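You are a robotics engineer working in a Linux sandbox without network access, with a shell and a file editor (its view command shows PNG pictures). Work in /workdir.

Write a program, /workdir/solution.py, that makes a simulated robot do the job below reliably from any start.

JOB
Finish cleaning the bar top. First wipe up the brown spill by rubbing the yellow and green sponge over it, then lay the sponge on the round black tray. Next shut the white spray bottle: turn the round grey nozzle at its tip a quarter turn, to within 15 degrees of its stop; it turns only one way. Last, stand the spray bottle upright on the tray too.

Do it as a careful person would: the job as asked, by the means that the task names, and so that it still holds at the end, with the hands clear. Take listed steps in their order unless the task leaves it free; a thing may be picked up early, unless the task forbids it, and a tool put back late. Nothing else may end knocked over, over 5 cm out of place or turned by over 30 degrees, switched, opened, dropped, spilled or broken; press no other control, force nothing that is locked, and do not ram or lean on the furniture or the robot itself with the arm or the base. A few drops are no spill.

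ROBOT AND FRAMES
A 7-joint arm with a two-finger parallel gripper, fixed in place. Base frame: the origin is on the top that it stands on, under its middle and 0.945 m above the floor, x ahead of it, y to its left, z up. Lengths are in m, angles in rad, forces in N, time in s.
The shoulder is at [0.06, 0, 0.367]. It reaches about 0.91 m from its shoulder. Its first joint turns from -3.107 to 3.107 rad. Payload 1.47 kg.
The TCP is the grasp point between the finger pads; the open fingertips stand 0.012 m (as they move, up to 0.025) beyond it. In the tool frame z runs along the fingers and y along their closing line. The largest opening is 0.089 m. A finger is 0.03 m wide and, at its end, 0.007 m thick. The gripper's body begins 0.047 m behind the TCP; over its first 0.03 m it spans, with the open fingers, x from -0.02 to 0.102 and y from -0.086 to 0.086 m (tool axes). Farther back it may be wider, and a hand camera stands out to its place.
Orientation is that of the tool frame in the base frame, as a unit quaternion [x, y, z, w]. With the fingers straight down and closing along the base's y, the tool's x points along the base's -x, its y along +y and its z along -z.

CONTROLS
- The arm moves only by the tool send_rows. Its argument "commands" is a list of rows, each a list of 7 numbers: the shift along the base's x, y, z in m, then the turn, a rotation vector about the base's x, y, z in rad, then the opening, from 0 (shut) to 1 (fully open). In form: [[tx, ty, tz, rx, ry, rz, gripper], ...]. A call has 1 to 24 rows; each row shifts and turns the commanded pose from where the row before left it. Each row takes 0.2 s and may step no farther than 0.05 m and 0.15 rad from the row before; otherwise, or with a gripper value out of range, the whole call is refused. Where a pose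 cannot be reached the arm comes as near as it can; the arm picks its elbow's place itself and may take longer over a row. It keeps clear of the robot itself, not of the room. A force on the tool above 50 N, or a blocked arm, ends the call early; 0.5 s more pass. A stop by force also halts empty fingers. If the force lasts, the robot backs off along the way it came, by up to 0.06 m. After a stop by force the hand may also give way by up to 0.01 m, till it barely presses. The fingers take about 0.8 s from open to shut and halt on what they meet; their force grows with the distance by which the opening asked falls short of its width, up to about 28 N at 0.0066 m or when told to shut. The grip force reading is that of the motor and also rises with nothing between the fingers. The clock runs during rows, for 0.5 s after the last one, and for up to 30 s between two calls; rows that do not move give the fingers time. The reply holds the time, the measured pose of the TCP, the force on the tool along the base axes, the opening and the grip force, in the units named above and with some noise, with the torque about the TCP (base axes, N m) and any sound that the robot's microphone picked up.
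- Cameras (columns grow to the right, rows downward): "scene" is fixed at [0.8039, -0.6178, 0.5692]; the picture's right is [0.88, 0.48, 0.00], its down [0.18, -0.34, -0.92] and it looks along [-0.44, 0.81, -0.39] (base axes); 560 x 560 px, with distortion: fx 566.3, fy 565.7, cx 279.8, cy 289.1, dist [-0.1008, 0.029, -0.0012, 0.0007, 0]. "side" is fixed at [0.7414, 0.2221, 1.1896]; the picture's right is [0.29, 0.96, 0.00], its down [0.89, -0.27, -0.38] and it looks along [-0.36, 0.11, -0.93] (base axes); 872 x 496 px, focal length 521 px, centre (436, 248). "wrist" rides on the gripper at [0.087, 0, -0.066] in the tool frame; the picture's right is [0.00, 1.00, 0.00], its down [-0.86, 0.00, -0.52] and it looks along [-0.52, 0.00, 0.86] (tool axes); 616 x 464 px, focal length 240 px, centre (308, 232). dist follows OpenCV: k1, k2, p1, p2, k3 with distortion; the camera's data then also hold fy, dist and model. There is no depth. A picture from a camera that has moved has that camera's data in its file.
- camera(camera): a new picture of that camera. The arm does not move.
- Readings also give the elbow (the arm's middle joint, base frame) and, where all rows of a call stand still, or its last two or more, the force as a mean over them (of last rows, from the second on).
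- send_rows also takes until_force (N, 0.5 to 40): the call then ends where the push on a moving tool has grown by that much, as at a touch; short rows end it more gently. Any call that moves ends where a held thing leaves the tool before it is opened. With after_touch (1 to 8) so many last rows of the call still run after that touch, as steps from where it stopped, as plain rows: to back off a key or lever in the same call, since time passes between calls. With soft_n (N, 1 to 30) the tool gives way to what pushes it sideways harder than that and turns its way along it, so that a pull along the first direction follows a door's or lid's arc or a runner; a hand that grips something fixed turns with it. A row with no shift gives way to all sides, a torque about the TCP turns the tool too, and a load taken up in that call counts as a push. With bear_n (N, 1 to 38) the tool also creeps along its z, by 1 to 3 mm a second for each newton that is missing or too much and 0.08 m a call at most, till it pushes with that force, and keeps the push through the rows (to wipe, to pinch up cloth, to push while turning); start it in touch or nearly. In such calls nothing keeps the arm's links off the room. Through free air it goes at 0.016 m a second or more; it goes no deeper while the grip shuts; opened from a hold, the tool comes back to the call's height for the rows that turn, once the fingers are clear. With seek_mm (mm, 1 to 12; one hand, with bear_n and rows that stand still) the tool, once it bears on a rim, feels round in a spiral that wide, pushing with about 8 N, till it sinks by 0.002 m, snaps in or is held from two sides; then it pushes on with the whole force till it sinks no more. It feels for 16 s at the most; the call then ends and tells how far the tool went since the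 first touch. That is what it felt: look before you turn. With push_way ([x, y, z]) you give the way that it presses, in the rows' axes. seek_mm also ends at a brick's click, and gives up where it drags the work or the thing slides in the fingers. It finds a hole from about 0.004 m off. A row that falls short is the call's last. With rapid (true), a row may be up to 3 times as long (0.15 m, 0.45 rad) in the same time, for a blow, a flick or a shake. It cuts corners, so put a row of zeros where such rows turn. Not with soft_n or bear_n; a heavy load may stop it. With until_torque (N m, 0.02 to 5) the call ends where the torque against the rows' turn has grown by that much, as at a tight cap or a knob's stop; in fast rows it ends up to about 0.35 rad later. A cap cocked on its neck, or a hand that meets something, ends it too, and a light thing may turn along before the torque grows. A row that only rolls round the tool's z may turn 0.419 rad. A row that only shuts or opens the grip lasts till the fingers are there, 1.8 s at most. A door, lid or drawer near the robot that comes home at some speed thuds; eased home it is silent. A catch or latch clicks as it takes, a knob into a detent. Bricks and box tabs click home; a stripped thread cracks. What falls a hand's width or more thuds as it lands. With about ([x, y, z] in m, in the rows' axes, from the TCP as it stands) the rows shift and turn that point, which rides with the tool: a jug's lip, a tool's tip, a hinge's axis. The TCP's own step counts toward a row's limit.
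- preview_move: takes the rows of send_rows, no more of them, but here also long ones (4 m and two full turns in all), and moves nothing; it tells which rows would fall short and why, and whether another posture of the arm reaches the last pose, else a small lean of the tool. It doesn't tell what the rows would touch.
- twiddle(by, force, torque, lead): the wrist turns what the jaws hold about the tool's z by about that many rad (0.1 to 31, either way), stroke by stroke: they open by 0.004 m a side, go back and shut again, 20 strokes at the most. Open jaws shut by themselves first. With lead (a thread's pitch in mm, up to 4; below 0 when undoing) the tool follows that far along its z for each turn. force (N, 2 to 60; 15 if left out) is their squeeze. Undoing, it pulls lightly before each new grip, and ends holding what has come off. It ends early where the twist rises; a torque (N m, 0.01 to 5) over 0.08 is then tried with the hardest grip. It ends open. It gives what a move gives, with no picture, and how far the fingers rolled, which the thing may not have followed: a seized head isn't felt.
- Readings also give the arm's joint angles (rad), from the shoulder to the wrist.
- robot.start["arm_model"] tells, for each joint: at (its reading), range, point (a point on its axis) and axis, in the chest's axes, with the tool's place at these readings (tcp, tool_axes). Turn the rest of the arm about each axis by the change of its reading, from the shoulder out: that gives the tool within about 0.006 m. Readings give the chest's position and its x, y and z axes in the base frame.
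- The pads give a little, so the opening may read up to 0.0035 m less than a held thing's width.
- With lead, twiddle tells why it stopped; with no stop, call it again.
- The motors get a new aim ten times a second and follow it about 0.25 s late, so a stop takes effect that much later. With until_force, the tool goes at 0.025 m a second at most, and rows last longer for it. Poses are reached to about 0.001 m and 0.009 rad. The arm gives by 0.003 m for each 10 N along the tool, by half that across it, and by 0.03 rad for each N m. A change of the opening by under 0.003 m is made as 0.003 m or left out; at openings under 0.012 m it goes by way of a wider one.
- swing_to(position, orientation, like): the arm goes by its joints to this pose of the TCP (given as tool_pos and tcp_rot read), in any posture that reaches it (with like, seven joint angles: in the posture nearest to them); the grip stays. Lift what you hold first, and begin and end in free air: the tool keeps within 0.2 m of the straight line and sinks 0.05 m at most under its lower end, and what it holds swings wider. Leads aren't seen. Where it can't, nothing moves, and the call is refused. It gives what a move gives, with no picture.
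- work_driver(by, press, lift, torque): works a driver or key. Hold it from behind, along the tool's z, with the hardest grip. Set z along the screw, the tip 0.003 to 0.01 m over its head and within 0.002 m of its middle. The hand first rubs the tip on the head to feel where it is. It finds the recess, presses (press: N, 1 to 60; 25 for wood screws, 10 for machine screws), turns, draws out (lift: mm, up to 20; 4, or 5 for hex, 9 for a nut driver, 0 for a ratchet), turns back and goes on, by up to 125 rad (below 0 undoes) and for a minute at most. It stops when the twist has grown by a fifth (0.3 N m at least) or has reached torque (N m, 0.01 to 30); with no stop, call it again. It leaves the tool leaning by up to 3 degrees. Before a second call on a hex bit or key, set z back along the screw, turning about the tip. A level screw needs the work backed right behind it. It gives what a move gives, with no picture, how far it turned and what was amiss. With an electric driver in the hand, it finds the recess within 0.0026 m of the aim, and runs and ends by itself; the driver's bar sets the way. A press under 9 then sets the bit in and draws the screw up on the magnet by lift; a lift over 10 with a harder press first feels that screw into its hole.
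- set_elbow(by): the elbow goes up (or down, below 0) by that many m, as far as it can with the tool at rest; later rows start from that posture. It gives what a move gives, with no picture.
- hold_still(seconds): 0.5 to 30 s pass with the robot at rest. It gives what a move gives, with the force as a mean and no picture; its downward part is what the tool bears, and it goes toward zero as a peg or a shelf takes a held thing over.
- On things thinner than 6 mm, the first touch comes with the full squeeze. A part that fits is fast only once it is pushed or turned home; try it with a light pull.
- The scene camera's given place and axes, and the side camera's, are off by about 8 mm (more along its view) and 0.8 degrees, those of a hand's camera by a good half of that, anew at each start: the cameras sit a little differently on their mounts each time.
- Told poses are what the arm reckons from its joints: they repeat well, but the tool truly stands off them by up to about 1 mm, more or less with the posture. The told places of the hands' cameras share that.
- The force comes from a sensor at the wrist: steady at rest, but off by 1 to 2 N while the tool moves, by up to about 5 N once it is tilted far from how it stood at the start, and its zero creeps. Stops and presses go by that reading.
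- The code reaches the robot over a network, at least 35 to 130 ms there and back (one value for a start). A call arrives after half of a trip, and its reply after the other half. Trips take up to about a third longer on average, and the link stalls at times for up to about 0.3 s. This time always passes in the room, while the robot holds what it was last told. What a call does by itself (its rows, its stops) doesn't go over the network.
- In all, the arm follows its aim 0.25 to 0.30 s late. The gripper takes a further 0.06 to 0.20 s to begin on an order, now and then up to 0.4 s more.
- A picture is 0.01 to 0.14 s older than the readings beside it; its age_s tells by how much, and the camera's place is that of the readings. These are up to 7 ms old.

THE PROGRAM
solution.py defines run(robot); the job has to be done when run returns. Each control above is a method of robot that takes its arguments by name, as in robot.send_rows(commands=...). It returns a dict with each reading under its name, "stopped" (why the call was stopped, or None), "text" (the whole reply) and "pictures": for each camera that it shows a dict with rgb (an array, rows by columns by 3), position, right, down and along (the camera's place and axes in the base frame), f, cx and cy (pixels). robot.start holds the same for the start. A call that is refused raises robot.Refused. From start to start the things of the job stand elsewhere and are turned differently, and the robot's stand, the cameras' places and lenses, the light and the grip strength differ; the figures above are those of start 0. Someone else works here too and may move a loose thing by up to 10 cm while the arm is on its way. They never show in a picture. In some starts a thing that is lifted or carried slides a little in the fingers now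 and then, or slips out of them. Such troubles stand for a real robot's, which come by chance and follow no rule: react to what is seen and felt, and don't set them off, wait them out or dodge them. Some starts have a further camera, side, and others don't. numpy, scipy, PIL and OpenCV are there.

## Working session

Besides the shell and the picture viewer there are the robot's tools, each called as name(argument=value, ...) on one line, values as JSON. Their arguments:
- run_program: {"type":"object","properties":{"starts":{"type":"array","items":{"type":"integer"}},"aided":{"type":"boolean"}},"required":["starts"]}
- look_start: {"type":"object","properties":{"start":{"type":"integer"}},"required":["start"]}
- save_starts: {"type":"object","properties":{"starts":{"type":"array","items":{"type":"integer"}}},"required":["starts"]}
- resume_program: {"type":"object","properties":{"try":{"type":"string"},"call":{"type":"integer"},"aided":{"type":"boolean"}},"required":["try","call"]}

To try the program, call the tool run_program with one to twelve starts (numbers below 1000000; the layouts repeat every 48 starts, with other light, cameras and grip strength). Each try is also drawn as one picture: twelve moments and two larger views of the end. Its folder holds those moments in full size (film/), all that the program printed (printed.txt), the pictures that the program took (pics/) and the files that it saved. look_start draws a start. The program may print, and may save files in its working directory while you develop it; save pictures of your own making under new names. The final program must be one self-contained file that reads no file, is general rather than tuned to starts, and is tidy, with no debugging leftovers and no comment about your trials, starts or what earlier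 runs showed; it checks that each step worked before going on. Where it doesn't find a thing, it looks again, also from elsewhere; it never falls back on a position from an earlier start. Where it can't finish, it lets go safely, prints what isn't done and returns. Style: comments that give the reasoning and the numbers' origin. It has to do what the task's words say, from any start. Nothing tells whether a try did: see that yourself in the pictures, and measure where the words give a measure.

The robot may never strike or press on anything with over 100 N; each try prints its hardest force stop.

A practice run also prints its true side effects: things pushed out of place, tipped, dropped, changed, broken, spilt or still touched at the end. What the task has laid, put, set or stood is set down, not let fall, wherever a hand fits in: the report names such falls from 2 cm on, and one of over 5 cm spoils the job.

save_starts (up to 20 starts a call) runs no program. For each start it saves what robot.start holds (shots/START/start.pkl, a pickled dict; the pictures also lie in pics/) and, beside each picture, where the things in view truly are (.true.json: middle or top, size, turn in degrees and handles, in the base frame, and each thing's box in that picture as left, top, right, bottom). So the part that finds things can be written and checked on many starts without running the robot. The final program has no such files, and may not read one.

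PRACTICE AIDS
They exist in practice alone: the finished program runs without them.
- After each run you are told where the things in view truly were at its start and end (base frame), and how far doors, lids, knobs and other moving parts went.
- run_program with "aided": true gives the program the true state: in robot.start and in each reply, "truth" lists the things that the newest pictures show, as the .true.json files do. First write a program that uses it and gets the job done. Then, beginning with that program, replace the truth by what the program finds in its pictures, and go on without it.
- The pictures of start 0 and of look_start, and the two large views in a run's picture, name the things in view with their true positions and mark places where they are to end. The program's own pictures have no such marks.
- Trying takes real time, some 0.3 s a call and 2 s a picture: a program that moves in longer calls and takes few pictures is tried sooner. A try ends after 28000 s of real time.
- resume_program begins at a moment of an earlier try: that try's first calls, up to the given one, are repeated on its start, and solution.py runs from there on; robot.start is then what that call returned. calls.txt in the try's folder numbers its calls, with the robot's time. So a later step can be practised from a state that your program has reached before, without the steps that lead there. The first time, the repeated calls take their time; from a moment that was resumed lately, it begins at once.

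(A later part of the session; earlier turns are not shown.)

```bash
cd /workdir/dev; sed -n 331,840p p50_job.py
```

```text
                break
            hand.follow([low], speed=0.025)       # it has caught: try a little lower
        return low

    # ------------------------------------------------------------ the sponge

    def sponge_places(self):
        """Places for the sponge on the tray, with their costs: on the half
        that is away from the bottle, which leaves that a free way in."""
        tray = self.room.tray.place
        away = np.arctan2(*(tray - self.room.bottle.place)[1::-1])
        return [(tray + 0.075 * heading(away + side) + TRAY_FLOOR * EZ, 0.004 * abs(side))
                for side in np.radians([0, 45, -45, 90, -90])]

    def errand(self, yaw):
        """The outermost places that the sponge has to reach next, turned this way."""
        if not len(self.wet):
            return [Thing(self.room.tray.place + TRAY_FLOOR * EZ, yaw)]
        track = wipe_track(self.wet, yaw)
        return track[:2] + track[-2:]

    def plan_pickup(self, sponge):
        """The best grip on a sponge lying there for its errand, and its plan; or None twice."""
        paths, costs, grips = [], [], []
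        for turned in SPONGE_TURNS:
            errand = self.errand(sponge.yaw + turned)
            places = [sponge] + carry_places(sponge, errand[0]) + errand
            for grip, cost in sponge_grips():
                path = [holding(place, grip) for place in places]
                paths.append([shifted(path[0], 0.065 * EZ)] + path)
                costs.append(cost + 0.003 * abs(turned))
                grips.append(grip)
        stages = [Stage(MAX_GAP, touch="bar")] * 2 + [Stage(SPONGE_GRIP, touch="bar")] * (len(places) - 1)
        plan = self.plan(paths, stages, costs)
        return plan and grips[plan.index], plan

    def take_sponge(self):
        """Get the sponge into the fingers, first drawing it out to where they fit."""
        room = self.room
        for _ in range(15):
            if room.sponge.rest in ("side", "end"):
                self.topple_sponge()
                continue
            grip, plan = self.plan_pickup(room.sponge)
            clearance = plan.clearance if plan else 0
            if clearance < 0.03 and self.drag_sponge(self.roomier_place(clearance)):
                continue
            if plan is None:
                raise Trouble("the sponge is out of reach")
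            if self.pick_up(grip, plan.posture):
                return
        raise Trouble("the sponge could not be picked up")

    def pick_up(self, grip, posture):
        hand = self.hand
        hand.grip(MAX_GAP)
        hand.travel(posture)
        if not self.see_sponge():
            return False
        pose = holding(self.room.sponge, grip)
        hand.move([shifted(pose, 0.04 * EZ)])
        if not hand.follow([pose], speed=0.025, until_force=6):
            hand.grip(SPONGE_GRIP)
            if self.has_sponge():
                self.holds, self.grip = "sponge", grip
                hand.follow([shifted(pose, CARRY * EZ)], speed=0.06)
                if self.has_sponge():
                    return True
            self.holds = ""
            hand.grip(MAX_GAP)
        hand.move([shifted(pose, 0.065 * EZ)])
        self.see_sponge()
        return False

    def has_sponge(self):
        """Empty fingers at this opening read no force."""
        return self.hand.squeeze > 2.5 and self.hand.gap > SPONGE_GRIP - 0.004

    def check_sponge(self):
        if not self.has_sponge():
            raise Trouble("the sponge slipped out")

    def roomier_place(self, clearance):
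        """The nearest place on the way to the spill (or to the tray's middle, if it is
        in there) where the sponge can be gripped with room to spare; else the best."""
        sponge, tray, best = self.room.sponge, self.room.tray.place, None
        aim = tray if level_distance(sponge.place, tray) < TRAY_RADIUS else self.spill.mean(0)
        way = unit((aim - sponge.place) * LEVEL)
        for distance in np.arange(0.03, level_distance(aim, sponge.place), 0.025):
            there = sponge._replace(place=sponge.place + distance * way)
            dry = box_distance(there.to_own(self.wet), -SPONGE / 2, SPONGE / 2).min(initial=1)
            if clearance > 0.045 or dry < (0.003 if clearance else -0.01):
                break
            _, plan = self.plan_pickup(there)
            if plan and plan.clearance > clearance + 0.004:
                best, clearance = there.place, plan.clearance
        return best

    def drag_sponge(self, goal):
        """Draw the sponge towards a place under two fingertips: the hand reaches
        farther that way, and fits into tighter corners. False if it cannot."""
        if goal is None:
            return False
        place = self.room.sponge.place
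        way, distance = unit(goal - place), np.linalg.norm(goal - place)
        # Pressed behind its middle it slides; pressed ahead of it, it slowly rolls
        # over, so that is done only for want of reach, and for a short way.
        return any(self.press_and_draw(place + ahead * way + SPONGE[2] * EZ, way * min(most, distance + 0.006))
                   for ahead, most in ((-0.008, 1), (-0.008, 0.06), (-0.001, 0.04), (0.007, 0.025), (0.014, 0.018)))

    def topple_sponge(self):
        """Roll a sponge that stands on a narrow side back onto a broad one."""
        sponge = self.room.sponge
        height, across = sponge_size(sponge.rest)[2], heading(sponge.yaw + np.pi / 2)
        inward = np.sign(across @ (self.room.tray.place - sponge.place)) * across
        if not any(self.press_and_draw(sponge.place + 0.008 * way + height * EZ, height * way)
                   for way in (inward, -inward)):
            raise Trouble("the sponge stands on its side, out of reach")

    def press_and_draw(self, point, stroke):
        """Press on the sponge at this point and draw along; False if out of reach."""
        hand, room, paths, costs = self.hand, self.room, [], []
        outward = np.arctan2(*(point - self.arm.shoulder)[1::-1])
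        for side, lean, flip in product(np.radians([0, 15, -15, 35, -35, 90, -90, 135, -135, 180]),
                                        np.radians([12, 25, 35, 43, 50, 58]), (1, -1)):
            rot = tool_frame(np.sin(lean) * heading(outward + side) - np.cos(lean) * EZ,
                             flip * heading(outward + side + np.pi / 2))
            pose = (point - 0.005 * EZ - lowest_corner(rot, PRESS_GAP), rot)
            drawn = [shifted(pose, share * stroke) for share in np.linspace(0, 1, 6)]
            paths.append([shifted(drawn[0], 0.05 * EZ)] + drawn + [shifted(drawn[-1], 0.05 * EZ)])
            costs.append(0.01 * lean + 0.01 * (rot[2, 0] < 0))    # the camera sees more from above
        plan = self.plan(paths, [Stage(PRESS_GAP, touch="bar")] * 8, costs)
        if plan is None:
            return False
        hand.grip(PRESS_GAP)
        hand.travel(plan.posture)
        before = room.sponge
        if self.see_sponge():
            pressed = shifted(paths[plan.index][1], room.sponge.place - before.place)
            hand.move([shifted(pressed, 0.017 * EZ)])
            hand.follow([shifted(pressed, -0.004 * EZ)], speed=0.02, until_force=3)
            hand.follow([shifted(hand.pose, stroke)], speed=0.05, bear_n=4, push_way=[0, 0, -1])
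            hand.move([shifted(hand.pose, 0.05 * EZ)])
            room.sponge = room.sponge._replace(place=room.sponge.place + stroke)
            self.see_sponge()
        return True

    def sponge_stage(self, touch=""):
        centres = (SPONGE_BALLS[:, :3] - self.grip[0]) @ self.grip[1]
        return Stage(SPONGE_GRIP, np.column_stack([centres, SPONGE_BALLS[:, 3]]), touch)

    def carry_sponge(self, errands, costs):
        """Carry the sponge low over the bar to above the start of the best
        of these errands (lists of places); gives that start."""
        hand, here, last = self.hand, self.held_thing(), CARRY_POSES - 1
        paths = [[holding(place, self.grip) for place in carry_places(here, errand[0]) + errand]
                 for errand in errands]
        stages = [self.sponge_stage("bar")] * len(paths[0])
        plan = self.plan(paths, stages, costs, from_here=True)
        if plan and plan.clearance > TIGHT:
            hand.move(paths[plan.index][:CARRY_POSES])
        else:
            # The arm needs another posture or a way round.
            plan = self.plan([path[last:] for path in paths], stages[last:], costs)
            if plan is None:
                raise Trouble("no way to carry the sponge")
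            hand.travel(plan.posture, self.sponge_stage())
        self.check_sponge()
        return errands[plan.index][0]

    def wipe(self):
        """Rub over the spill, there and back, till no brown is left."""
        hand = self.hand
        if not self.holds:
            self.take_sponge()
        for _ in range(3):
            yaw = self.held_thing().yaw
            start = self.carry_sponge([self.errand(yaw + turned) for turned in SPONGE_TURNS],
                                      0.003 * abs(SPONGE_TURNS))
            track = [holding(place, self.grip) for place in wipe_track(self.wet, start.yaw)]
            hand.move([shifted(track[0], 0.02 * EZ)])
            hand.follow([shifted(track[0], -0.004 * EZ)], speed=0.02, until_force=3)
            self.check_sponge()
            # 6 N keeps the whole underside on the bar and the fingertips off it.
            hand.follow(track[1:] + track[-2::-1], speed=0.06, origin=track[0],
                        bear_n=6, push_way=[0, 0, -1])
            self.check_sponge()
            hand.move([shifted(hand.pose, CARRY * EZ)], speed=0.06)
            left, share_seen = spill_remains(self.look_past_sponge(), self.spill)
            if len(left):
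                self.wet = left
            elif share_seen > 0.85:
                break
        else:
            print("After three rubbings the bar could not be seen to be quite clean.")
        self.wet = np.zeros((0, 3))

    def look_past_sponge(self):
        """Pictures of the spill's place with the sponge held low, from two places,
        since a lamp's glare can hide brown from one."""
        hand, middle, views = self.hand, self.spill.mean(0), []
        rot = hand.pose[1]
        sight = rot @ np.array([-0.18, 0, 0.984])    # 21 degrees above the picture's middle
        options = list(product((0.2, 0.25), (0.06, 0.03, 0)))
        for side in (-1, 1, 0):
            poses = [(middle + sight * height / sight[2] + side * aside * rot[:, 1] - rot @ CAMERA_PLACE, rot)
                     for height, aside in options]
            paths = [[between(hand.pose, pose, share) for share in (1 / 3, 2 / 3, 1)] for pose in poses]
            plan = len(views) < 2 and self.plan(paths, [self.sponge_stage()] * 3,
                                                [0.2 * (h - a) for h, a in options], from_here=True)
            if plan:
                hand.move([poses[plan.index]])
                self.check_sponge()
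                views.append(hand.picture())
        return views or [hand.picture()]

    def lay_sponge(self):
        hand, room = self.hand, self.room
        if not self.holds:
            self.take_sponge()
        for _ in range(3):
            yaw = self.held_thing().yaw
            options = list(product(self.sponge_places(), np.radians([0, 40, -40, 80, -80])))
            goal = self.carry_sponge([[Thing(place, yaw + turned)] for (place, _), turned in options],
                                     [cost + 0.003 * abs(turned) for (_, cost), turned in options])
            room.tray = find_tray([hand.picture()], room.tray) or room.tray
            if level_distance(goal.place, room.tray.place) < TRAY_FLAT - 0.055:
                break
        self.check_sponge()
        self.let_go()
        self.see_sponge()
        if not self.on_tray(room.sponge):
            raise Trouble("the sponge does not lie on the tray")

    # ------------------------------------------------------------ the bottle

    def study_bottle(self, taken):
        """Fix the bottle's pose from two close views, best a little ahead of its
        sides, where nozzle and trigger show; gives them. `taken` gathers their sides."""
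        room, views = self.room, []
        self.hand.grip(NOZZLE_GAP)
        for _ in range(7):
            bottle = room.bottle
            poses, sides = camera_poses(bottle.to_base([-0.025, 0, 0.24]), (0.19, 0.23), (30, 50),
                                        bottle.yaw + np.radians(np.arange(40, 321, 20)))
            off_best = abs(abs(wrap(sides - bottle.yaw)) - np.radians(105))
            # Kept above it, the hand cannot run into a bottle that has been moved.
            low = np.array([pos[2] < NOZZLE_Z + 0.045 for pos, _ in poses])
            view, index = self.look_from(poses, 0.006 * off_best + 0.01 * low + sameness(sides, taken))
            taken.append(sides[index])
            views.append(view)
            found = find_bottle(views, bottle)
            if found is None or min(bottle_match([v], as_seen(v, found)) for v in views) < 0.5:
                # It has been moved meanwhile, or one of the views is poor.
                found = find_bottle([view], bottle)
                views = [view] if found else []
            room.bottle = found or self.relocate(partial(find_bottle, guess=bottle), bottle, "bottle")
            if len(views) == 2:
                break
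        else:
            raise Trouble("the bottle's pose is unclear")
        if self.alarm and level_distance(*(b.to_base([NOZZLE_TIP, 0, 0]) for b in (self.alarm[0], found))) < 0.003:
            # It had not moved: from there, its edges merely show less well.
            self.least_match = self.alarm[1] - 0.05
        self.alarm = None
        return views

    def bottle_in_place(self):
        """Whether a picture from here shows the bottle where it is thought to be."""
        view, bottle = self.hand.picture(), self.room.bottle
        match = bottle_match([view], as_seen(view, bottle))
        if match < self.least_match:
            self.alarm = bottle, match
            self.room.bottle = find_bottle([view], bottle) or bottle
        return match >= self.least_match

    def read_nozzle(self):
        """Look at the bottle, and at the nozzle's labels once it has been turned.
        They read true to 5 degrees; the fingers' own roll is the better measure,
        unless two pairs of views show that the nozzle has not followed it."""
        taken = []
        views = self.study_bottle(taken)
        if self.nozzle == 90:
            return
        scores = 0.4 * np.exp(-((np.arange(91) - self.nozzle) / 10) ** 2)
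        scores += nozzle_scores(views, self.room.bottle)
        if abs(scores.argmax() - self.nozzle) > 8:
            scores += nozzle_scores(self.study_bottle(taken), self.room.bottle)
        # Labels that show clearly score about 1.5 a pair, burnt-out ones next to nothing.
        if abs(scores.argmax() - self.nozzle) > 8 and scores.max() > 0.5:
            self.nozzle = scores.argmax()

    def shut_nozzle(self):
        """Turn the nozzle till its OFF label is on top."""
        for _ in range(8):
            self.read_nozzle()
            if self.nozzle < 6:
                return
            # Where the arm cannot swing through it all, it takes a second grip.
            if not any(self.turn_nozzle(np.radians(self.nozzle) / strokes) for strokes in (1, 2, 3)):
                raise Trouble("the nozzle is out of reach")
        raise Trouble("the nozzle does not follow the fingers")

    def turn_nozzle(self, angle):
        """One stroke, anticlockwise as seen from the front, which is the way from
        the OFF label to the top. False if the arm cannot make it."""
        hand, bottle, paths, costs = self.hand, self.room.bottle, [], []
        # The closing line never goes past upright, to keep off the trigger.
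        firsts = np.linspace(angle - np.pi / 2, np.pi / 2, int((np.pi - angle) / 0.25) + 1)
        for slant, first, flip in product(np.radians([90, 68, 45, 22, 0]), firsts, (1, -1)):
            arc = [holding(bottle, nozzle_grip(slant, roll, flip)) for roll in np.linspace(first, first - angle, 9)]
            paths.append([backed_off(arc[0], 0.05)] + arc + [backed_off(arc[-1], 0.05)])
            costs.append(0.008 * abs(np.sin(2 * slant)) + 0.004 * abs(first - angle / 2) + 0.003 * (flip < 0))
        plan = self.plan(paths, [Stage(NOZZLE_GAP, touch="bottle")] * 11, costs)
        if plan is None:
            return False
        ready, *arc, _ = paths[plan.index]
        hand.grip(NOZZLE_GAP)
        hand.travel(plan.posture)
        hand.move([ready])
        if not self.bottle_in_place() or hand.follow([arc[0]], speed=0.04) or not self.bottle_in_place():
            hand.move([ready], speed=0.05)
            hand.retrace()
            return True
        hand.follow([arc[0]])
        hand.grip(0)
        if abs(hand.gap - 2 * NOZZLE_RADIUS) < 0.004:
            # At the stop the twist would begin to tip the bottle.
            hand.follow(arc[1:], spin=0.3, origin=arc[0], until_torque=0.3)
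            self.nozzle -= np.degrees(np.linalg.norm(pose_change(arc[0], hand.pose)[1]))
        hand.grip(NOZZLE_GAP)
        hand.move([backed_off(hand.pose, 0.05)], speed=0.05)
        return True

    def bottle_places(self):
        """Poses for the bottle on the tray's level part, opposite the sponge, with their costs."""
        room, tray = self.room, self.room.tray.place + TRAY_FLOOR * EZ
        away = np.arctan2(*(tray - room.sponge.place)[1::-1])
        for (radius, side), turned in product(((0.06, 0), (0.08, 0.7), (0.08, -0.7), (0.09, 0)), BOTTLE_TURNS):
            place = tray + radius * heading(away + side)
            yield (Thing(place, room.bottle.yaw + turned),
                   0.003 * abs(turned) + 0.03 * (radius + level_distance(place, room.bottle.place)))

    def bottle_ways(self, goals):
        """Ways for the bottle to these goals, with their costs. A way is
        bowed where the straight one passes too near a thing."""
        room = self.room

        def tightness(way):
            """By how much each place falls short of 0.025 m of clearance."""
            centres = np.array([place.to_base(BOTTLE_BALLS[:, :3]) for place in way])
            free = np.min([room.clutter_distance(centres), room.sponge_distance(centres),
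                           box_distance(centres, *PLATE)], 0)
            return np.maximum(0, 0.025 - (free - BOTTLE_BALLS[:, 3]).min(1))

        for goal, cost in goals:
            ways = [carry_places(room.bottle, goal, bow) + [goal] for bow in (0, 0.06, -0.06, 0.12, -0.12)]
            way = min(ways, key=lambda way: round(tightness(way)[1:].max(), 2))
            first, *later = tightness(way)
            if max(later) < max(0.02, first):
                yield way, cost + max(later)

    def plan_carry(self, goals):
        """The best way to take the bottle by its neck to one of these goals, or None."""
        paths, costs, grips = [], [], []
        for (way, way_cost), (grip, grip_cost) in product(self.bottle_ways(goals), neck_grips()):
            *carry, last = [holding(place, grip) for place in way]
            first, last = (shifted(pose, -NECK_DUCK * EZ) for pose in (holding(self.room.bottle, grip), last))
            paths.append([backed_off(first, 0.07), first, *carry, last, backed_off(last, 0.07)])
            costs.append(way_cost + grip_cost)
            grips.append(grip)
        stages = ([Stage(NECK_GAP, touch="bottle")] * 2 + [Stage(NECK_WIDTH, carrying_bottle=True)] * CARRY_POSES
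                  + [Stage(NECK_GAP, carrying_bottle=True)] * 2)
        plan = self.plan(paths, stages, costs) if paths else None
        return plan and Carry(plan.clearance, plan.posture, grips[plan.index], paths[plan.index][:-2])

    def plan_stop(self, least):
        """A carry to a stop from which a new grip gets the bottle to the tray, both with more
        than this clearance; or None. The bar is known to be bare where the bottle is, and
        where the spill was."""
        room, bottle = self.room, self.room.bottle
        best, most = None, least
        for turned, place in product(BOTTLE_TURNS, (bottle.place, self.spill.mean(0))):
            stop = Thing(place, bottle.yaw + turned)
            there = level_distance(place, room.tray.place) > TRAY_RADIUS + 0.07 and self.plan_carry([(stop, 0)])
            if most < 0.04 and there and there.clearance > most:
                room.bottle = stop
                onward = self.plan_carry(self.bottle_places())
                room.bottle = bottle
                if onward and onward.clearance > most:
                    best, most = there, min(there.clearance, onward.clearance)
        return best

    def stand_bottle(self):
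        """Set the bottle on the tray: in one go if the arm has room, else by way of a stop."""
        for _ in range(3):
            self.see_tray()
            if not self.on_tray(self.room.sponge):
                self.lay_sponge()
            self.study_bottle([])
            carry = self.plan_carry(self.bottle_places())
            clearance = carry.clearance if carry else 0
            if clearance < 0.03:
                carry = self.plan_stop(clearance + 0.008) or carry
            if carry is None:
                raise Trouble("no way to carry the bottle to the tray")
            self.move_bottle(carry)
            if self.on_tray(self.room.bottle):
                return
        raise Trouble("the bottle has not got to the tray")

    def move_bottle(self, carry):
        """Take the bottle by its neck, carry it level and low, and set it down."""
        hand = self.hand
        ready, low, *poses = carry.path
        hand.grip(NECK_GAP)
        hand.travel(carry.posture)
        hand.move([ready])
        if not self.bottle_in_place():
            hand.retrace()
            raise Trouble("the bottle is not where it was")
        self.unloaded, self.untwisted = hand.load(), hand.torque
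        if not hand.follow([low], speed=0.04):
            for gap, duck in NECK_STEPS[-2::-1]:
                hand.follow([shifted(low, (NECK_DUCK - duck) * EZ)], speed=0.03)
                hand.grip(gap)
            hand.grip(0)         # the pads ride up the shoulder as they take the weight
        if not -0.004 < hand.gap - NECK_WIDTH < 0.009:
            hand.grip(NECK_GAP)
            hand.move([low, ready], speed=0.04)
            hand.retrace()
            raise Trouble("the fingers missed the bottle's neck")
        self.holds, self.grip = "bottle", carry.grip
        self.carry_bottle(poses)
        self.let_go()

    def carry_bottle(self, poses):
        """Go in short legs, so that a bottle that slips is not dragged along. By
        the tray's rim, the hand rises by as much as the bottle has slid down."""
        hand, slid = self.hand, 0.0
        for leg, pose in enumerate(poses):
            if leg and abs(level_distance(pose[0], self.room.tray.place) - TRAY_RADIUS) < 0.08:
                before, slid = slid, self.slide()
                if slid > before:
                    hand.move([shifted(hand.pose, (slid - before) * EZ)], speed=0.06)
            gap = hand.gap
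            hand.move([shifted(pose, slid * EZ)], speed=0.06, spin=0.3)
            if not self.bottle_hangs(gap):
                hand.rest(1.0)           # for a steadier reading
                if not self.bottle_hangs(gap):
                    hand.move([shifted(hand.pose, (MOST_SLIDE - slid) * EZ)], speed=0.06)
                    self.right_bottle()
                    raise Trouble("the bottle has slipped in the fingers")
            # The sensor's error wanders with the posture, so it is taken anew at each leg.
            self.untwisted = self.twist()

    def bottle_hangs(self, gap):
        """Whether its weight is on the hand, and the fingers are no wider than they
        were: on the collar, or with the bottle askew, they gain about 0.004 m."""
        return -self.hand.force[2] - self.unloaded > BOTTLE_WEIGHT / 2 and self.hand.gap < gap + 0.002

    def slide(self):
        """How far the held bottle has slid down, going by the outline of its head."""
        view, here = self.hand.picture(), self.held_thing()
        return max(np.linspace(0, MOST_SLIDE, 11), key=lambda by: bottle_match(
            [view], as_seen(view, here._replace(place=here.place - by * EZ))))

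    def twist(self):
        """The torque on the tool, less that of the bottle if it hung straight."""
        pos, rot = self.hand.pose
        return self.hand.torque - np.cross(self.held_thing().place - pos, -BOTTLE_WEIGHT * EZ) @ rot

    def right_bottle(self):
        """Turn the hand till the bottle's weight is under its neck: set down askew,
        it would fall over. Under 0.05 rad, a lean cannot be told from the reading's noise."""
        hand = self.hand
        for _ in range(3):
            hand.rest(1.0)
            lean = hand.pose[1] @ (self.twist() - self.untwisted) * LEVEL / (BOTTLE_WEIGHT * BOTTLE_SWING)
            if np.linalg.norm(lean) < 0.05:
                break
            righting = Rotation.from_rotvec(np.clip(lean, -0.2, 0.2)).as_matrix()
            hand.follow([(hand.pose[0], righting @ hand.pose[1])], spin=0.15)

    def inspect(self):
        """With the hand well away, see that both things are on the tray; else put that right."""
        room = self.room
        for _ in range(3):
            find = partial(find_bottle, guess=room.bottle)
            room.bottle = self.resting(find(self.see_tray()) or self.relocate(find, room.bottle, "upright bottle"))
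            if not self.on_tray(room.sponge):
                self.lay_sponge()
            elif not self.on_tray(room.bottle):
                self.stand_bottle()
            else:
                return
        raise Trouble("the things do not stay on the tray")


def run(robot):
    job = Job(robot)
    steps = [(job.survey, "finding the things"), (job.wipe, "wiping up the spill"),
             (job.lay_sponge, "laying the sponge on the tray"), (job.shut_nozzle, "shutting the nozzle"),
             (job.stand_bottle, "standing the bottle on the tray"),
             (job.inspect, "making sure that sponge and bottle are on the tray")]
    for k, (step, _) in enumerate(steps):
        if not job.attempt(step):
            print("Not done:", "; ".join(name for _, name in steps[k:]))
            return
    print("The spill is wiped up, the nozzle is shut, and sponge and bottle are on the tray.")
```

```bash
cd /workdir; cat dev/spy.py | head -80; sed -n 200,216p runs/032_start211/calls.txt | cut -c1-400; sed -n 252,262p runs/032_start211/calls.txt | cut -c1-400; sed -n 260,270p runs/032_start239/calls.txt | cut -c1-400; ls runs/032_start211
```

```text
import pickle,time,sys,builtins,io
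import faulthandler,resource
_OUT=open('spy.txt','w',buffering=1)
faulthandler.enable(_OUT)
def print(*a,**k):
    builtins.print(*a,file=_OUT,**k)
    f=sys._getframe(1)
    if f.f_code.co_name in ('attempt','wipe','run') or 'LOOSE' in str(a[0]) and 'sponge' not in str(a):builtins.print(*a,**k)
np.set_printoptions(precision=3,suppress=True,linewidth=200)
if 'TRUTH' not in globals():TRUTH={}
LOG=[];JOB=[]
_ji=Job.__init__
def _j(s,r):JOB[:]=[s];_ji(s,r)
Job.__init__=_j
def _truth(r):
    for t in r.get('truth',[]) or []:
        o=TRUTH.get(t['name'])
        if o and t['name'] in ('sponge','spray bottle','round tray','coaster','spirit measure','plain tall glass','sugar dish','lemon-lime soda can','sugar-rimmed glass') and np.linalg.norm(np.array(o['centre'])-t['centre'])>.006:print('      TRUTH moved' if JOB and (JOB[0].holds and JOB[0].holds in t['name']) else '      TRUTH LOOSE',t['name'],o['centre'],'->',t['centre'],t.get('tilt',''))
        TRUTH[t['name']]=t
class Spy:
    def __init__(s,r):s.r=r;s.start=r.start;s.Refused=r.Refused;_truth(r.start);s.last=r.start;s.n=0
    def __getattr__(s,name):
        def f(**k):
            r=getattr(s.r,name)(**k);s.n+=1;_truth(r)
            fr=sys._getframe(1);names=[]
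            while fr is not None and len(names)<3:
                if type(fr.f_locals.get('self')).__name__=='Job':names.append(fr.f_code.co_name)
                fr=fr.f_back
            who='<'.join(names)
            if name=='camera':
                LOG.append(dict(n=s.n,who=who,pic={a:b for a,b in r['pictures'][k['camera']].items() if a!='rgb'},png=cv2.imencode('.png',r['pictures'][k['camera']]['rgb'])[1],q=s.last['joint angles'],tool=(np.array(s.last['tool_pos']),Rotation.from_quat(s.last['tcp_rot']).as_matrix()),gap=s.last['finger_gap'],truth=dict(TRUTH),seen=[t['name'] for t in r.get('truth',[]) or []]));print(s.n,who,'PIC',len(LOG)-1,_rss())
            else:
                s.last=r
                extra=[l[:120] for l in r['text'].split('\n') if not l.startswith(('t:','tool_pos','tcp_rot','ft_f','wrist_t','finger_g','gripper_f','joint a','elbow','chest','joints allow','mean force','stopped in'))]
                if name!='hold_still' or extra or '_bottle' in who and 'study' not in who:print(s.n,who,name,'t',r['t'],r['tool_pos'],'F',r['ft_force'],'M',r.get('wrist_torque'),'gap',r['finger_gap'],r['gripper_force'],'dq %.3f'%np.linalg.norm(JOB[0].arm.balls(np.array(r['joint angles']),hand_balls(.05))[0]-JOB[0].arm.balls(np.array(k['like']),hand_balls(.05))[0],axis=1)[4:].max() if 'like' in k else '',(r['stopped'] or '')[:70],extra or '')
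                if 'like' in k and abs(np.array(r['joint angles'])-k['like']).max()>.2:print('    like',np.array(k['like']),'got',np.array(r['joint angles']))
            return r
        return f
_run=run
_plan=Room.plan
def _p(self,paths,stages,now,costs=0.0,start=None):
    t=time.time();r=_plan(self,paths,stages,now,costs,start);print('    plan',sys._getframe(2).f_code.co_name,len(paths),r and (int(r.index),round(float(r.clearance),3),r.posture),'%.1fs'%(time.time()-t));return r
Room.plan=_p
def _log(name,show):
    f=globals()[name]
    def g(*a,**k):
        r=f(*a,**k);print('    '+name,show(r));return r
    globals()[name]=g
_fb=lambda t:t and (t.place,round(float(np.degrees(t.yaw)),1),t.rest)
for _n in ('find_tray','find_bottle','find_sponge'):_log(_n,_fb)
_log('find_spill',lambda p:None if p is None else (len(p),p.mean(0)))
_log('spill_remains',lambda r:(len(r[0]),r[1]))
_log('nozzle_scores',lambda r:(int(r.argmax()),round(float(r.max()),2)))
_bm=bottle_match
def bottle_match(v,b):
    r=_bm(v,b)
    if sys._getframe(1).f_code.co_name=='bottle_in_place':print('    match %.2f'%r)
    return r
_bh=Job.bottle_hangs
def _h(s,g):
    r=_bh(s,g);print('    hangs',r,'lean',(s.twist()-s.untwisted)/(BOTTLE_WEIGHT*BOTTLE_SWING),'load %.1f'%(-s.hand.force[2]-s.unloaded),TRUTH.get('spray bottle',{}).get('tilt'));return r
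Job.bottle_hangs=_h
_sl0=Job.slide
def _sl1(s):
    r=_sl0(s);print('    slid %.3f'%r);return r
Job.slide=_sl1
_fit=fit_bottle
def fit_bottle(v,b):
    r=_fit(v,b)
    if sys._getframe(1).f_code.co_name=='leave_neck':print('    refit',r and (r.place-b.place)@v[0].tool[1])
    return r
def run(robot):
    try:_run(Spy(robot))
    finally:
        pickle.dump(dict(log=LOG,start={k:v for k,v in robot.start.items() if k!='pictures'}),open('log.pkl','wb'))
        print('END',_rss())
200 296.4 s swing_to
201 297.4 s swing_to
202 298.4 s swing_to
203 299.5 s swing_to
204 300.6 s swing_to
205 301.6 s swing_to
206 302.6 s swing_to
207 304.5 s swing_to
208 305.9 s swing_to
209 307.2 s swing_to
210 308.6 s swing_to
211 309.7 s swing_to
212 310.6 s swing_to
213 312.3 s swing_to
214 313.2 s swing_to
215 314.1 s swing_to
216 315.4 s swing_to
252 373.3 s swing_to
253 374.3 s swing_to
254 375.2 s swing_to
255 376.2 s swing_to
256 377.1 s swing_to
257 378.6 s swing_to
258 379.7 s swing_to
259 380.8 s swing_to
260 381.8 s swing_to
261 382.8 s hold_still
262 382.9 s camera
260 385.6 s hold_still
261 387.0 s send_rows
262 388.6 s swing_to
263 390.7 s swing_to
264 391.6 s swing_to
265 392.6 s swing_to
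266 394.4 s swing_to
267 395.4 s hold_still
268 395.5 s camera
269 397.1 s swing_to
270 398.1 s hold_still
calls.txt
film
film.png
log.pkl
pics
printed.txt
solution.py
spy.txt
```

```bash
cd /workdir; grep -n "plan plan_carry\|plan look_from\|refused" runs/032_start211/spy.txt | cut -c1-220 | sed -n 1,80p | tail -45; sed -n '/^19[0-9] /,/^217 /p' runs/032_start211/spy.txt | cut -c1-200 | tail -40; sed -n '/^257 /,/^270 /p' runs/032_start239/spy.txt | cut -c1-220
```

```text
253:    plan look_from 192 (66, 0.055, array([-0.078,  0.734,  2.075,  2.137, -0.993,  2.036,  2.556])) 0.3s
259:    plan look_from 192 (87, 0.055, array([-0.974,  0.972,  2.223,  2.057, -0.724,  1.742,  2.556])) 0.3s
264:    plan look_from 192 (169, 0.055, array([-0.926,  0.469,  1.907,  1.77 , -1.03 ,  1.484,  2.057])) 0.1s
267:    plan look_from 192 (86, 0.055, array([-0.887,  1.011,  1.734,  1.511, -1.039,  1.404,  1.184])) 0.1s
271:    plan look_from 192 (182, 0.055, array([-1.192,  0.715,  1.899,  1.603, -0.71 ,  1.422,  1.184])) 0.2s
274:    plan look_from 192 (167, 0.055, array([-1.214,  0.337,  2.21 ,  1.891, -0.851,  1.308,  0.81 ])) 0.2s
280:    plan look_from 360 (111, 0.055, array([-0.455,  0.774,  1.686,  1.804, -0.544,  1.766,  0.686])) 0.5s
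285:    plan look_from 360 (243, 0.055, array([-0.405,  1.067,  2.315,  2.536, -1.256,  1.973, -0.935])) 0.5s
290:    plan plan_carry 1848 (1542, 0.033, array([-1.854, -1.433,  1.9  ,  2.727,  2.166,  2.757, -2.805])) 2.4s
304:stand_bottle: swing_to was refused: it found no way there; nothing moved
305:    plan look_from 192 (37, 0.055, array([-1.835, -1.061,  0.969,  2.551,  1.144,  2.293, -1.932])) 0.3s
311:    plan look_from 192 (56, 0.055, array([-1.529, -0.81 ,  1.501,  1.41 ,  0.856,  2.068, -1.932])) 0.3s
316:    plan look_from 192 (166, 0.055, array([-1.733, -0.533,  1.466,  1.472,  0.835,  1.551, -2.182])) 0.1s
319:    plan look_from 192 (79, 0.055, array([-1.915, -0.466,  1.636,  1.841,  1.098,  1.194, -0.935])) 0.1s
323:    plan look_from 192 (86, 0.055, array([-2.018, -0.566,  1.744,  1.549,  0.893,  1.439, -0.312])) 0.2s
326:    plan look_from 192 (58, 0.055, array([-1.734, -0.891,  1.683,  1.231,  0.625,  1.493, -0.187])) 0.2s
332:    plan look_from 360 (21, 0.055, array([-1.692, -0.834,  2.01 ,  1.244,  0.536,  2.173, -0.312])) 0.5s
336:    plan look_from 360 (339, 0.055, array([-1.345,  0.813,  2.574,  2.503, -0.753,  1.239, -1.932])) 0.5s
342:    plan plan_carry 1848 (780, 0.023, array([ 0.396,  1.203,  0.287,  0.814,  0.182,  2.295, -2.68 ])) 3.7s
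343:    plan plan_carry 66 (43, 0.047, array([ 0.118,  1.212,  0.222,  1.14 ,  0.572,  2.181, -2.556])) 0.1s
344:    plan plan_carry 1848 (780, 0.023, array([ 0.396,  1.203,  0.287,  0.814,  0.182,  2.295, -2.68 ])) 3.0s
345:    plan plan_carry 66 (22, 0.023, array([-1.632,  1.397,  1.427,  2.748,  2.413, -0.224,  2.182])) 0.1s
346:    plan plan_carry 66 (41, 0.025, array([ 0.124,  0.81 ,  0.052,  1.651,  0.703,  1.868, -2.68 ])) 0.1s
347:    plan plan_carry 66 (23, -0.014, array([-1.916, -1.499,  2.016,  2.683,  2.294,  2.869, -2.805])) 0.1s
348:    plan plan_carry 66 (54, 0.036, array([ 0.396,  1.203,  0.287,  0.814,  0.182,  2.295, -2.68 ])) 0.1s
349:    plan plan_carry 1848 (648, 0.031, array([-0.055,  0.758,  0.348,  1.675,  0.5  ,  1.732, -2.556])) 3.4s
350:    plan plan_carry 66 (43, 0.047, array([ 0.118,  1.212,  0.222,  1.14 ,  0.572,  2.181, -2.556])) 0.1s
351:    plan plan_carry 1848 (1393, 0.055, array([ 0.635,  1.341,  1.059,  1.854, -2.341,  2.382,  2.431])) 2.7s
352:    plan plan_carry 66 None 0.1s
353:    plan plan_carry 66 None 0.1s
354:    plan plan_carry 66 None 0.1s
355:    plan plan_carry 66 (48, 0.047, array([ 0.29 ,  1.341,  0.201,  0.774,  0.463,  2.368, -2.556])) 0.1s
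356:    plan plan_carry 66 None 0.1s
357:    plan plan_carry 66 None 0.1s
358:    plan plan_carry 66 None 0.1s
359:    plan plan_carry 66 None 0.1s
426:    plan look_from 192 (30, 0.055, array([-0.519,  0.517,  0.123,  1.612,  0.904,  1.504, -2.182])) 0.2s
431:    plan look_from 192 (166, 0.055, array([-0.483, -0.192,  0.65 ,  1.751,  0.362,  1.31 , -1.932])) 0.2s
438:    plan look_from 360 (159, 0.055, array([ 0.53 ,  0.483,  0.702,  1.468, -0.688,  1.339, -1.434])) 0.3s
443:    plan look_from 360 (110, 0.055, array([ 0.138,  0.699,  0.695,  1.264,  0.149,  1.466, -0.187])) 0.3s
447:    plan plan_carry 1848 (931, 0.055, array([ 0.64 ,  1.347,  1.062,  1.842, -2.336,  2.391,  2.431])) 2.7s
529:    plan look_from 192 (18, 0.055, array([ 0.184,  1.283,  1.654,  1.736, -1.965,  2.458,  2.306])) 0.2s
535:    plan look_from 192 (80, 0.055, array([-0.853,  1.045,  2.002,  1.863, -1.265,  1.7  ,  2.431])) 0.2s
541:    plan look_from 192 (33, 0.055, array([-0.976,  1.045,  1.662,  1.437, -0.82 ,  1.442,  2.431])) 0.1s
544:    plan look_from 192 (66, 0.055, array([-0.786,  0.638,  1.746,  1.998, -1.353,  1.351,  1.683])) 0.1s
386 leave_neck<let_go<move_bottle hold_still t 566.8 [0.5756, 0.2739, 0.1957] F [0.0, 1.5, 0.0] M [0.03, 0.06, -0.32] gap 0.0392 0.1   
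387 leave_neck<let_go<move_bottle PIC 63 rss 523 peak 559
    refit [ 0.    -0.001  0.001]
388 leave_neck<let_go<move_bottle send_rows t 567.7 [0.5756, 0.2738, 0.1917] F [0.2, 1.4, 0.1] M [0.03, 0.06, -0.32] gap 0.0392 0.3   
389 leave_neck<let_go<move_bottle send_rows t 568.9 [0.5756, 0.2738, 0.1916] F [0.3, 1.6, 0.4] M [0.04, 0.1, -0.35] gap 0.0464 0.0   
390 leave_neck<let_go<move_bottle hold_still t 570.1 [0.5756, 0.2738, 0.1916] F [0.1, 1.6, 0.1] M [0.03, 0.06, -0.34] gap 0.0464 0.0   
391 leave_neck<let_go<move_bottle PIC 64 rss 523 peak 559
    refit [ 0.    -0.002  0.001]
392 leave_neck<let_go<move_bottle send_rows t 571.2 [0.5755, 0.2735, 0.1865] F [0.1, 1.5, 0.3] M [0.04, 0.1, -0.33] gap 0.0464 0.0   
393 leave_neck<let_go<move_bottle send_rows t 572.5 [0.5755, 0.2735, 0.1865] F [-0.1, 1.5, 0.3] M [0.03, 0.09, -0.32] gap 0.0584 0.0   
394 leave_neck<let_go<move_bottle hold_still t 573.5 [0.5755, 0.2735, 0.1865] F [0.0, 1.5, 0.3] M [0.03, 0.09, -0.31] gap 0.0584 0.1   
395 leave_neck<let_go<move_bottle PIC 65 rss 523 peak 559
    refit [-0.    -0.001  0.001]
396 leave_neck<let_go<move_bottle send_rows t 574.5 [0.5749, 0.2739, 0.1827] F [0.0, 1.5, 0.1] M [0.03, 0.06, -0.32] gap 0.0584 0.0   
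397 leave_neck<let_go<move_bottle send_rows t 575.4 [0.5758, 0.2737, 0.1824] F [0.0, 1.7, 0.0] M [0.03, 0.05, -0.35] gap 0.0584 0.2   
398 leave_neck<let_go<move_bottle send_rows t 577.4 [0.5462, 0.2812, 0.1826] F [-0.2, 1.7, 0.1] M [0.03, 0.06, -0.34] gap 0.0584 0.0   
399 leave_neck<let_go<move_bottle hold_still t 578.9 [0.5467, 0.2811, 0.1829] F [-0.1, 1.7, 0.1] M [0.03, 0.06, -0.35] gap 0.0584 0.1   
400 let_go<move_bottle<stand_bottle send_rows t 580.5 [0.5072, 0.2872, 0.1824] F [0.0, 1.9, 0.0] M [0.03, 0.06, -0.38] gap 0.0584 0.0   
    plan look_from 192 (18, 0.055, array([ 0.184,  1.283,  1.654,  1.736, -1.965,  2.458,  2.306])) 0.2s
401 look_from<overview<see_tray swing_to t 581.6 [0.5047, 0.3095, 0.2038] F [-0.1, 1.3, 0.2] M [0.02, 0.07, -0.28] gap 0.0584 0.0 dq 0.013  
402 look_from<overview<see_tray swing_to t 582.5 [0.5004, 0.3271, 0.2246] F [0.0, 1.8, 0.1] M [0.02, 0.06, -0.35] gap 0.0584 0.1 dq 0.015  
403 look_from<overview<see_tray swing_to t 583.6 [0.4871, 0.3526, 0.2622] F [0.2, 1.7, 0.3] M [0.0, 0.07, -0.32] gap 0.0584 0.2 dq 0.016  
404 look_from<overview<see_tray swing_to t 584.8 [0.4495, 0.3688, 0.3186] F [0.2, 1.1, 0.1] M [-0.06, 0.05, -0.19] gap 0.0584 0.0 dq 0.021  
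406 look_from<overview<see_tray PIC 66 rss 523 peak 559
    plan look_from 192 (80, 0.055, array([-0.853,  1.045,  2.002,  1.863, -1.265,  1.7  ,  2.431])) 0.2s
407 look_from<overview<see_tray swing_to t 587.5 [0.5196, 0.2725, 0.3482] F [-0.5, 1.5, 0.0] M [-0.17, -0.04, -0.1] gap 0.0584 0.1 dq 0.022  
408 look_from<overview<see_tray swing_to t 588.9 [0.5438, 0.1838, 0.4209] F [-0.4, 1.3, 0.1] M [-0.18, -0.04, -0.09] gap 0.0584 0.0 dq 0.019  
410 look_from<overview<see_tray PIC 67 rss 523 peak 559
    find_tray (array([0.634, 0.208, 0.   ]), 0.0, 'flat')
    find_sponge None
    plan look_from 192 (33, 0.055, array([-0.976,  1.045,  1.662,  1.437, -0.82 ,  1.442,  2.431])) 0.1s
411 look_from<overview<<lambda> swing_to t 591.8 [0.6596, 0.0469, 0.396] F [0.1, 1.3, -0.3] M [-0.16, 0.01, -0.04] gap 0.0584 0.1 dq 0.018  
413 look_from<overview<<lambda> PIC 68 rss 523 peak 559
    plan look_from 192 (66, 0.055, array([-0.786,  0.638,  1.746,  1.998, -1.353,  1.351,  1.683])) 0.1s
414 look_from<overview<<lambda> swing_to t 594.7 [0.5559, 0.245, 0.3896] F [-0.3, 1.4, 0.1] M [-0.14, 0.01, -0.16] gap 0.0584 0.2 dq 0.016  
416 look_from<overview<<lambda> PIC 69 rss 523 peak 559
    find_sponge (array([0.709, 0.191, 0.004]), 122.7, 'flat')
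    find_bottle (array([0.588, 0.273, 0.004]), 258.4, 'flat')
The spill is wiped up, the nozzle is shut, and sponge and bottle are on the tray.
END rss 523 peak 559
257 leave_neck<let_go<move_bottle send_rows t 381.5 [0.559, 0.2222, 0.1842] F [-0.6, -5.8, 0.6] M [0.04, 0.03, 0.63] gap 0.0581 0.1   
258 leave_neck<let_go<move_bottle send_rows t 382.3 [0.5591, 0.2222, 0.1835] F [-0.5, -5.6, 0.0] M [0.08, -0.02, 0.62] gap 0.0581 0.0   
259 leave_neck<let_go<move_bottle send_rows t 384.1 [0.5365, 0.2021, 0.1871] F [-0.6, -5.6, 0.0] M [0.08, -0.02, 0.6] gap 0.0581 0.1   
260 leave_neck<let_go<move_bottle hold_still t 385.6 [0.5367, 0.2021, 0.187] F [-0.5, -5.6, -0.1] M [0.1, -0.03, 0.61] gap 0.0581 0.1   
261 let_go<move_bottle<stand_bottle send_rows t 387.0 [0.5046, 0.1781, 0.1906] F [-0.5, -5.7, 0.0] M [0.08, -0.02, 0.62] gap 0.0581 0.1   
    plan look_from 192 (77, 0.055, array([-2.017, -1.047,  1.232,  1.837,  1.51 ,  2.011, -2.556])) 0.2s
262 look_from<overview<see_tray swing_to t 388.6 [0.4444, 0.1512, 0.1476] F [-0.3, -4.9, -0.3] M [0.33, -0.05, 0.35] gap 0.0581 0.2 dq 0.002  
inspect: swing_to was refused: it found no way there; nothing moved
    plan look_from 192 (174, 0.055, array([-1.76 , -0.456,  1.188,  1.809,  1.056,  1.787, -1.932])) 0.2s
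263 look_from<overview<map_room swing_to t 390.7 [0.4524, 0.2617, 0.3151] F [-0.9, -5.4, -0.5] M [0.05, -0.06, 0.16] gap 0.0581 0.1 dq 0.006  
264 look_from<overview<map_room swing_to t 391.6 [0.4579, 0.2846, 0.3386] F [-1.3, -5.0, -0.4] M [0.05, -0.03, -0.03] gap 0.0581 0.1 dq 0.005  
265 look_from<overview<map_room swing_to t 392.6 [0.4568, 0.307, 0.3577] F [-1.2, -4.7, -0.8] M [0.14, -0.04, -0.13] gap 0.0581 0.0 dq 0.004  
266 look_from<overview<map_room swing_to t 394.4 [0.5255, 0.0364, 0.4843] F [-0.1, -3.0, -0.5] M [0.39, -0.02, 0.07] gap 0.0581 0.1 dq 0.026  
268 look_from<overview<map_room PIC 48 rss 456 peak 481
    plan look_from 192 (63, 0.055, array([-1.683, -0.719,  1.651,  1.368,  0.709,  1.665, -2.057])) 0.2s
269 look_from<overview<map_room swing_to t 397.1 [0.5415, 0.2701, 0.4306] F [0.2, -0.3, -0.3] M [0.04, 0.03, -0.02] gap 0.0581 0.0 dq 0.002  
271 look_from<overview<map_room PIC 49 rss 456 peak 481
    find_bottle (array([0.568, 0.23 , 0.004]), 306.7, 'flat')
    plan look_from 192 (166, 0.055, array([-1.614, -0.75 ,  1.253,  1.536,  0.984,  1.585, -1.932])) 0.1s
272 look_from<overview<map_room swing_to t 400.2 [0.578, 0.182, 0.5155] F [0.3, -1.7, 0.1] M [0.24, 0.04, 0.1] gap 0.0581 0.3 dq 0.018  
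274 look_from<overview<map_room PIC 50 rss 456 peak 481
    plan look_from 192 (174, 0.055, array([-2.298, -0.336,  1.814,  1.588,  1.011,  1.539, -1.683])) 0.1s
275 look_from<overview<map_room swing_to t 402.8 [0.6126, 0.087, 0.4774] F [0.3, -1.6, 0.4] M [0.19, 0.05, 0.08] gap 0.0581 0.0 dq 0.003  
276 look_from<overview<map_room swing_to t 404.0 [0.6184, 0.0045, 0.4838] F [0.0, -3.4, 0.0] M [0.38, -0.01, 0.15] gap 0.0581 0.1 dq 0.003  
278 look_from<overview<map_room PIC 51 rss 456 peak 481
    find_sponge (array([0.702, 0.184, 0.004]), 81.4, 'flat')
    plan look_from 192 (37, 0.055, array([-2.589, -0.593,  1.975,  1.779,  1.339,  1.709, -1.434])) 0.2s
279 look_from<overview<see_tray swing_to t 416.1 [0.6089, -0.0138, 0.3372] F [-0.3, -3.5, -0.1] M [0.34, -0.04, 0.1] gap 0.0581 0.0 dq 0.003  
281 look_from<overview<see_tray PIC 52 rss 511 peak 554
    plan look_from 192 (69, 0.055, array([-2.085, -0.581,  2.152,  1.186,  0.467,  1.597, -2.306])) 0.2s
282 look_from<overview<see_tray swing_to t 419.4 [0.5958, 0.2434, 0.4309] F [-0.1, -0.1, 0.3] M [0.0, -0.02, 0.0] gap 0.0581 0.1 dq 0.008  
284 look_from<overview<see_tray PIC 53 rss 511 peak 554
    find_tray (array([0.634, 0.212, 0.   ]), 0.0, 'flat')
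    find_sponge (array([0.702, 0.183, 0.004]), 81.3, 'flat')
    find_bottle (array([0.568, 0.23 , 0.004]), 305.4, 'flat')
The spill is wiped up, the nozzle is shut, and sponge and bottle are on the tray.
END rss 511 peak 554
```

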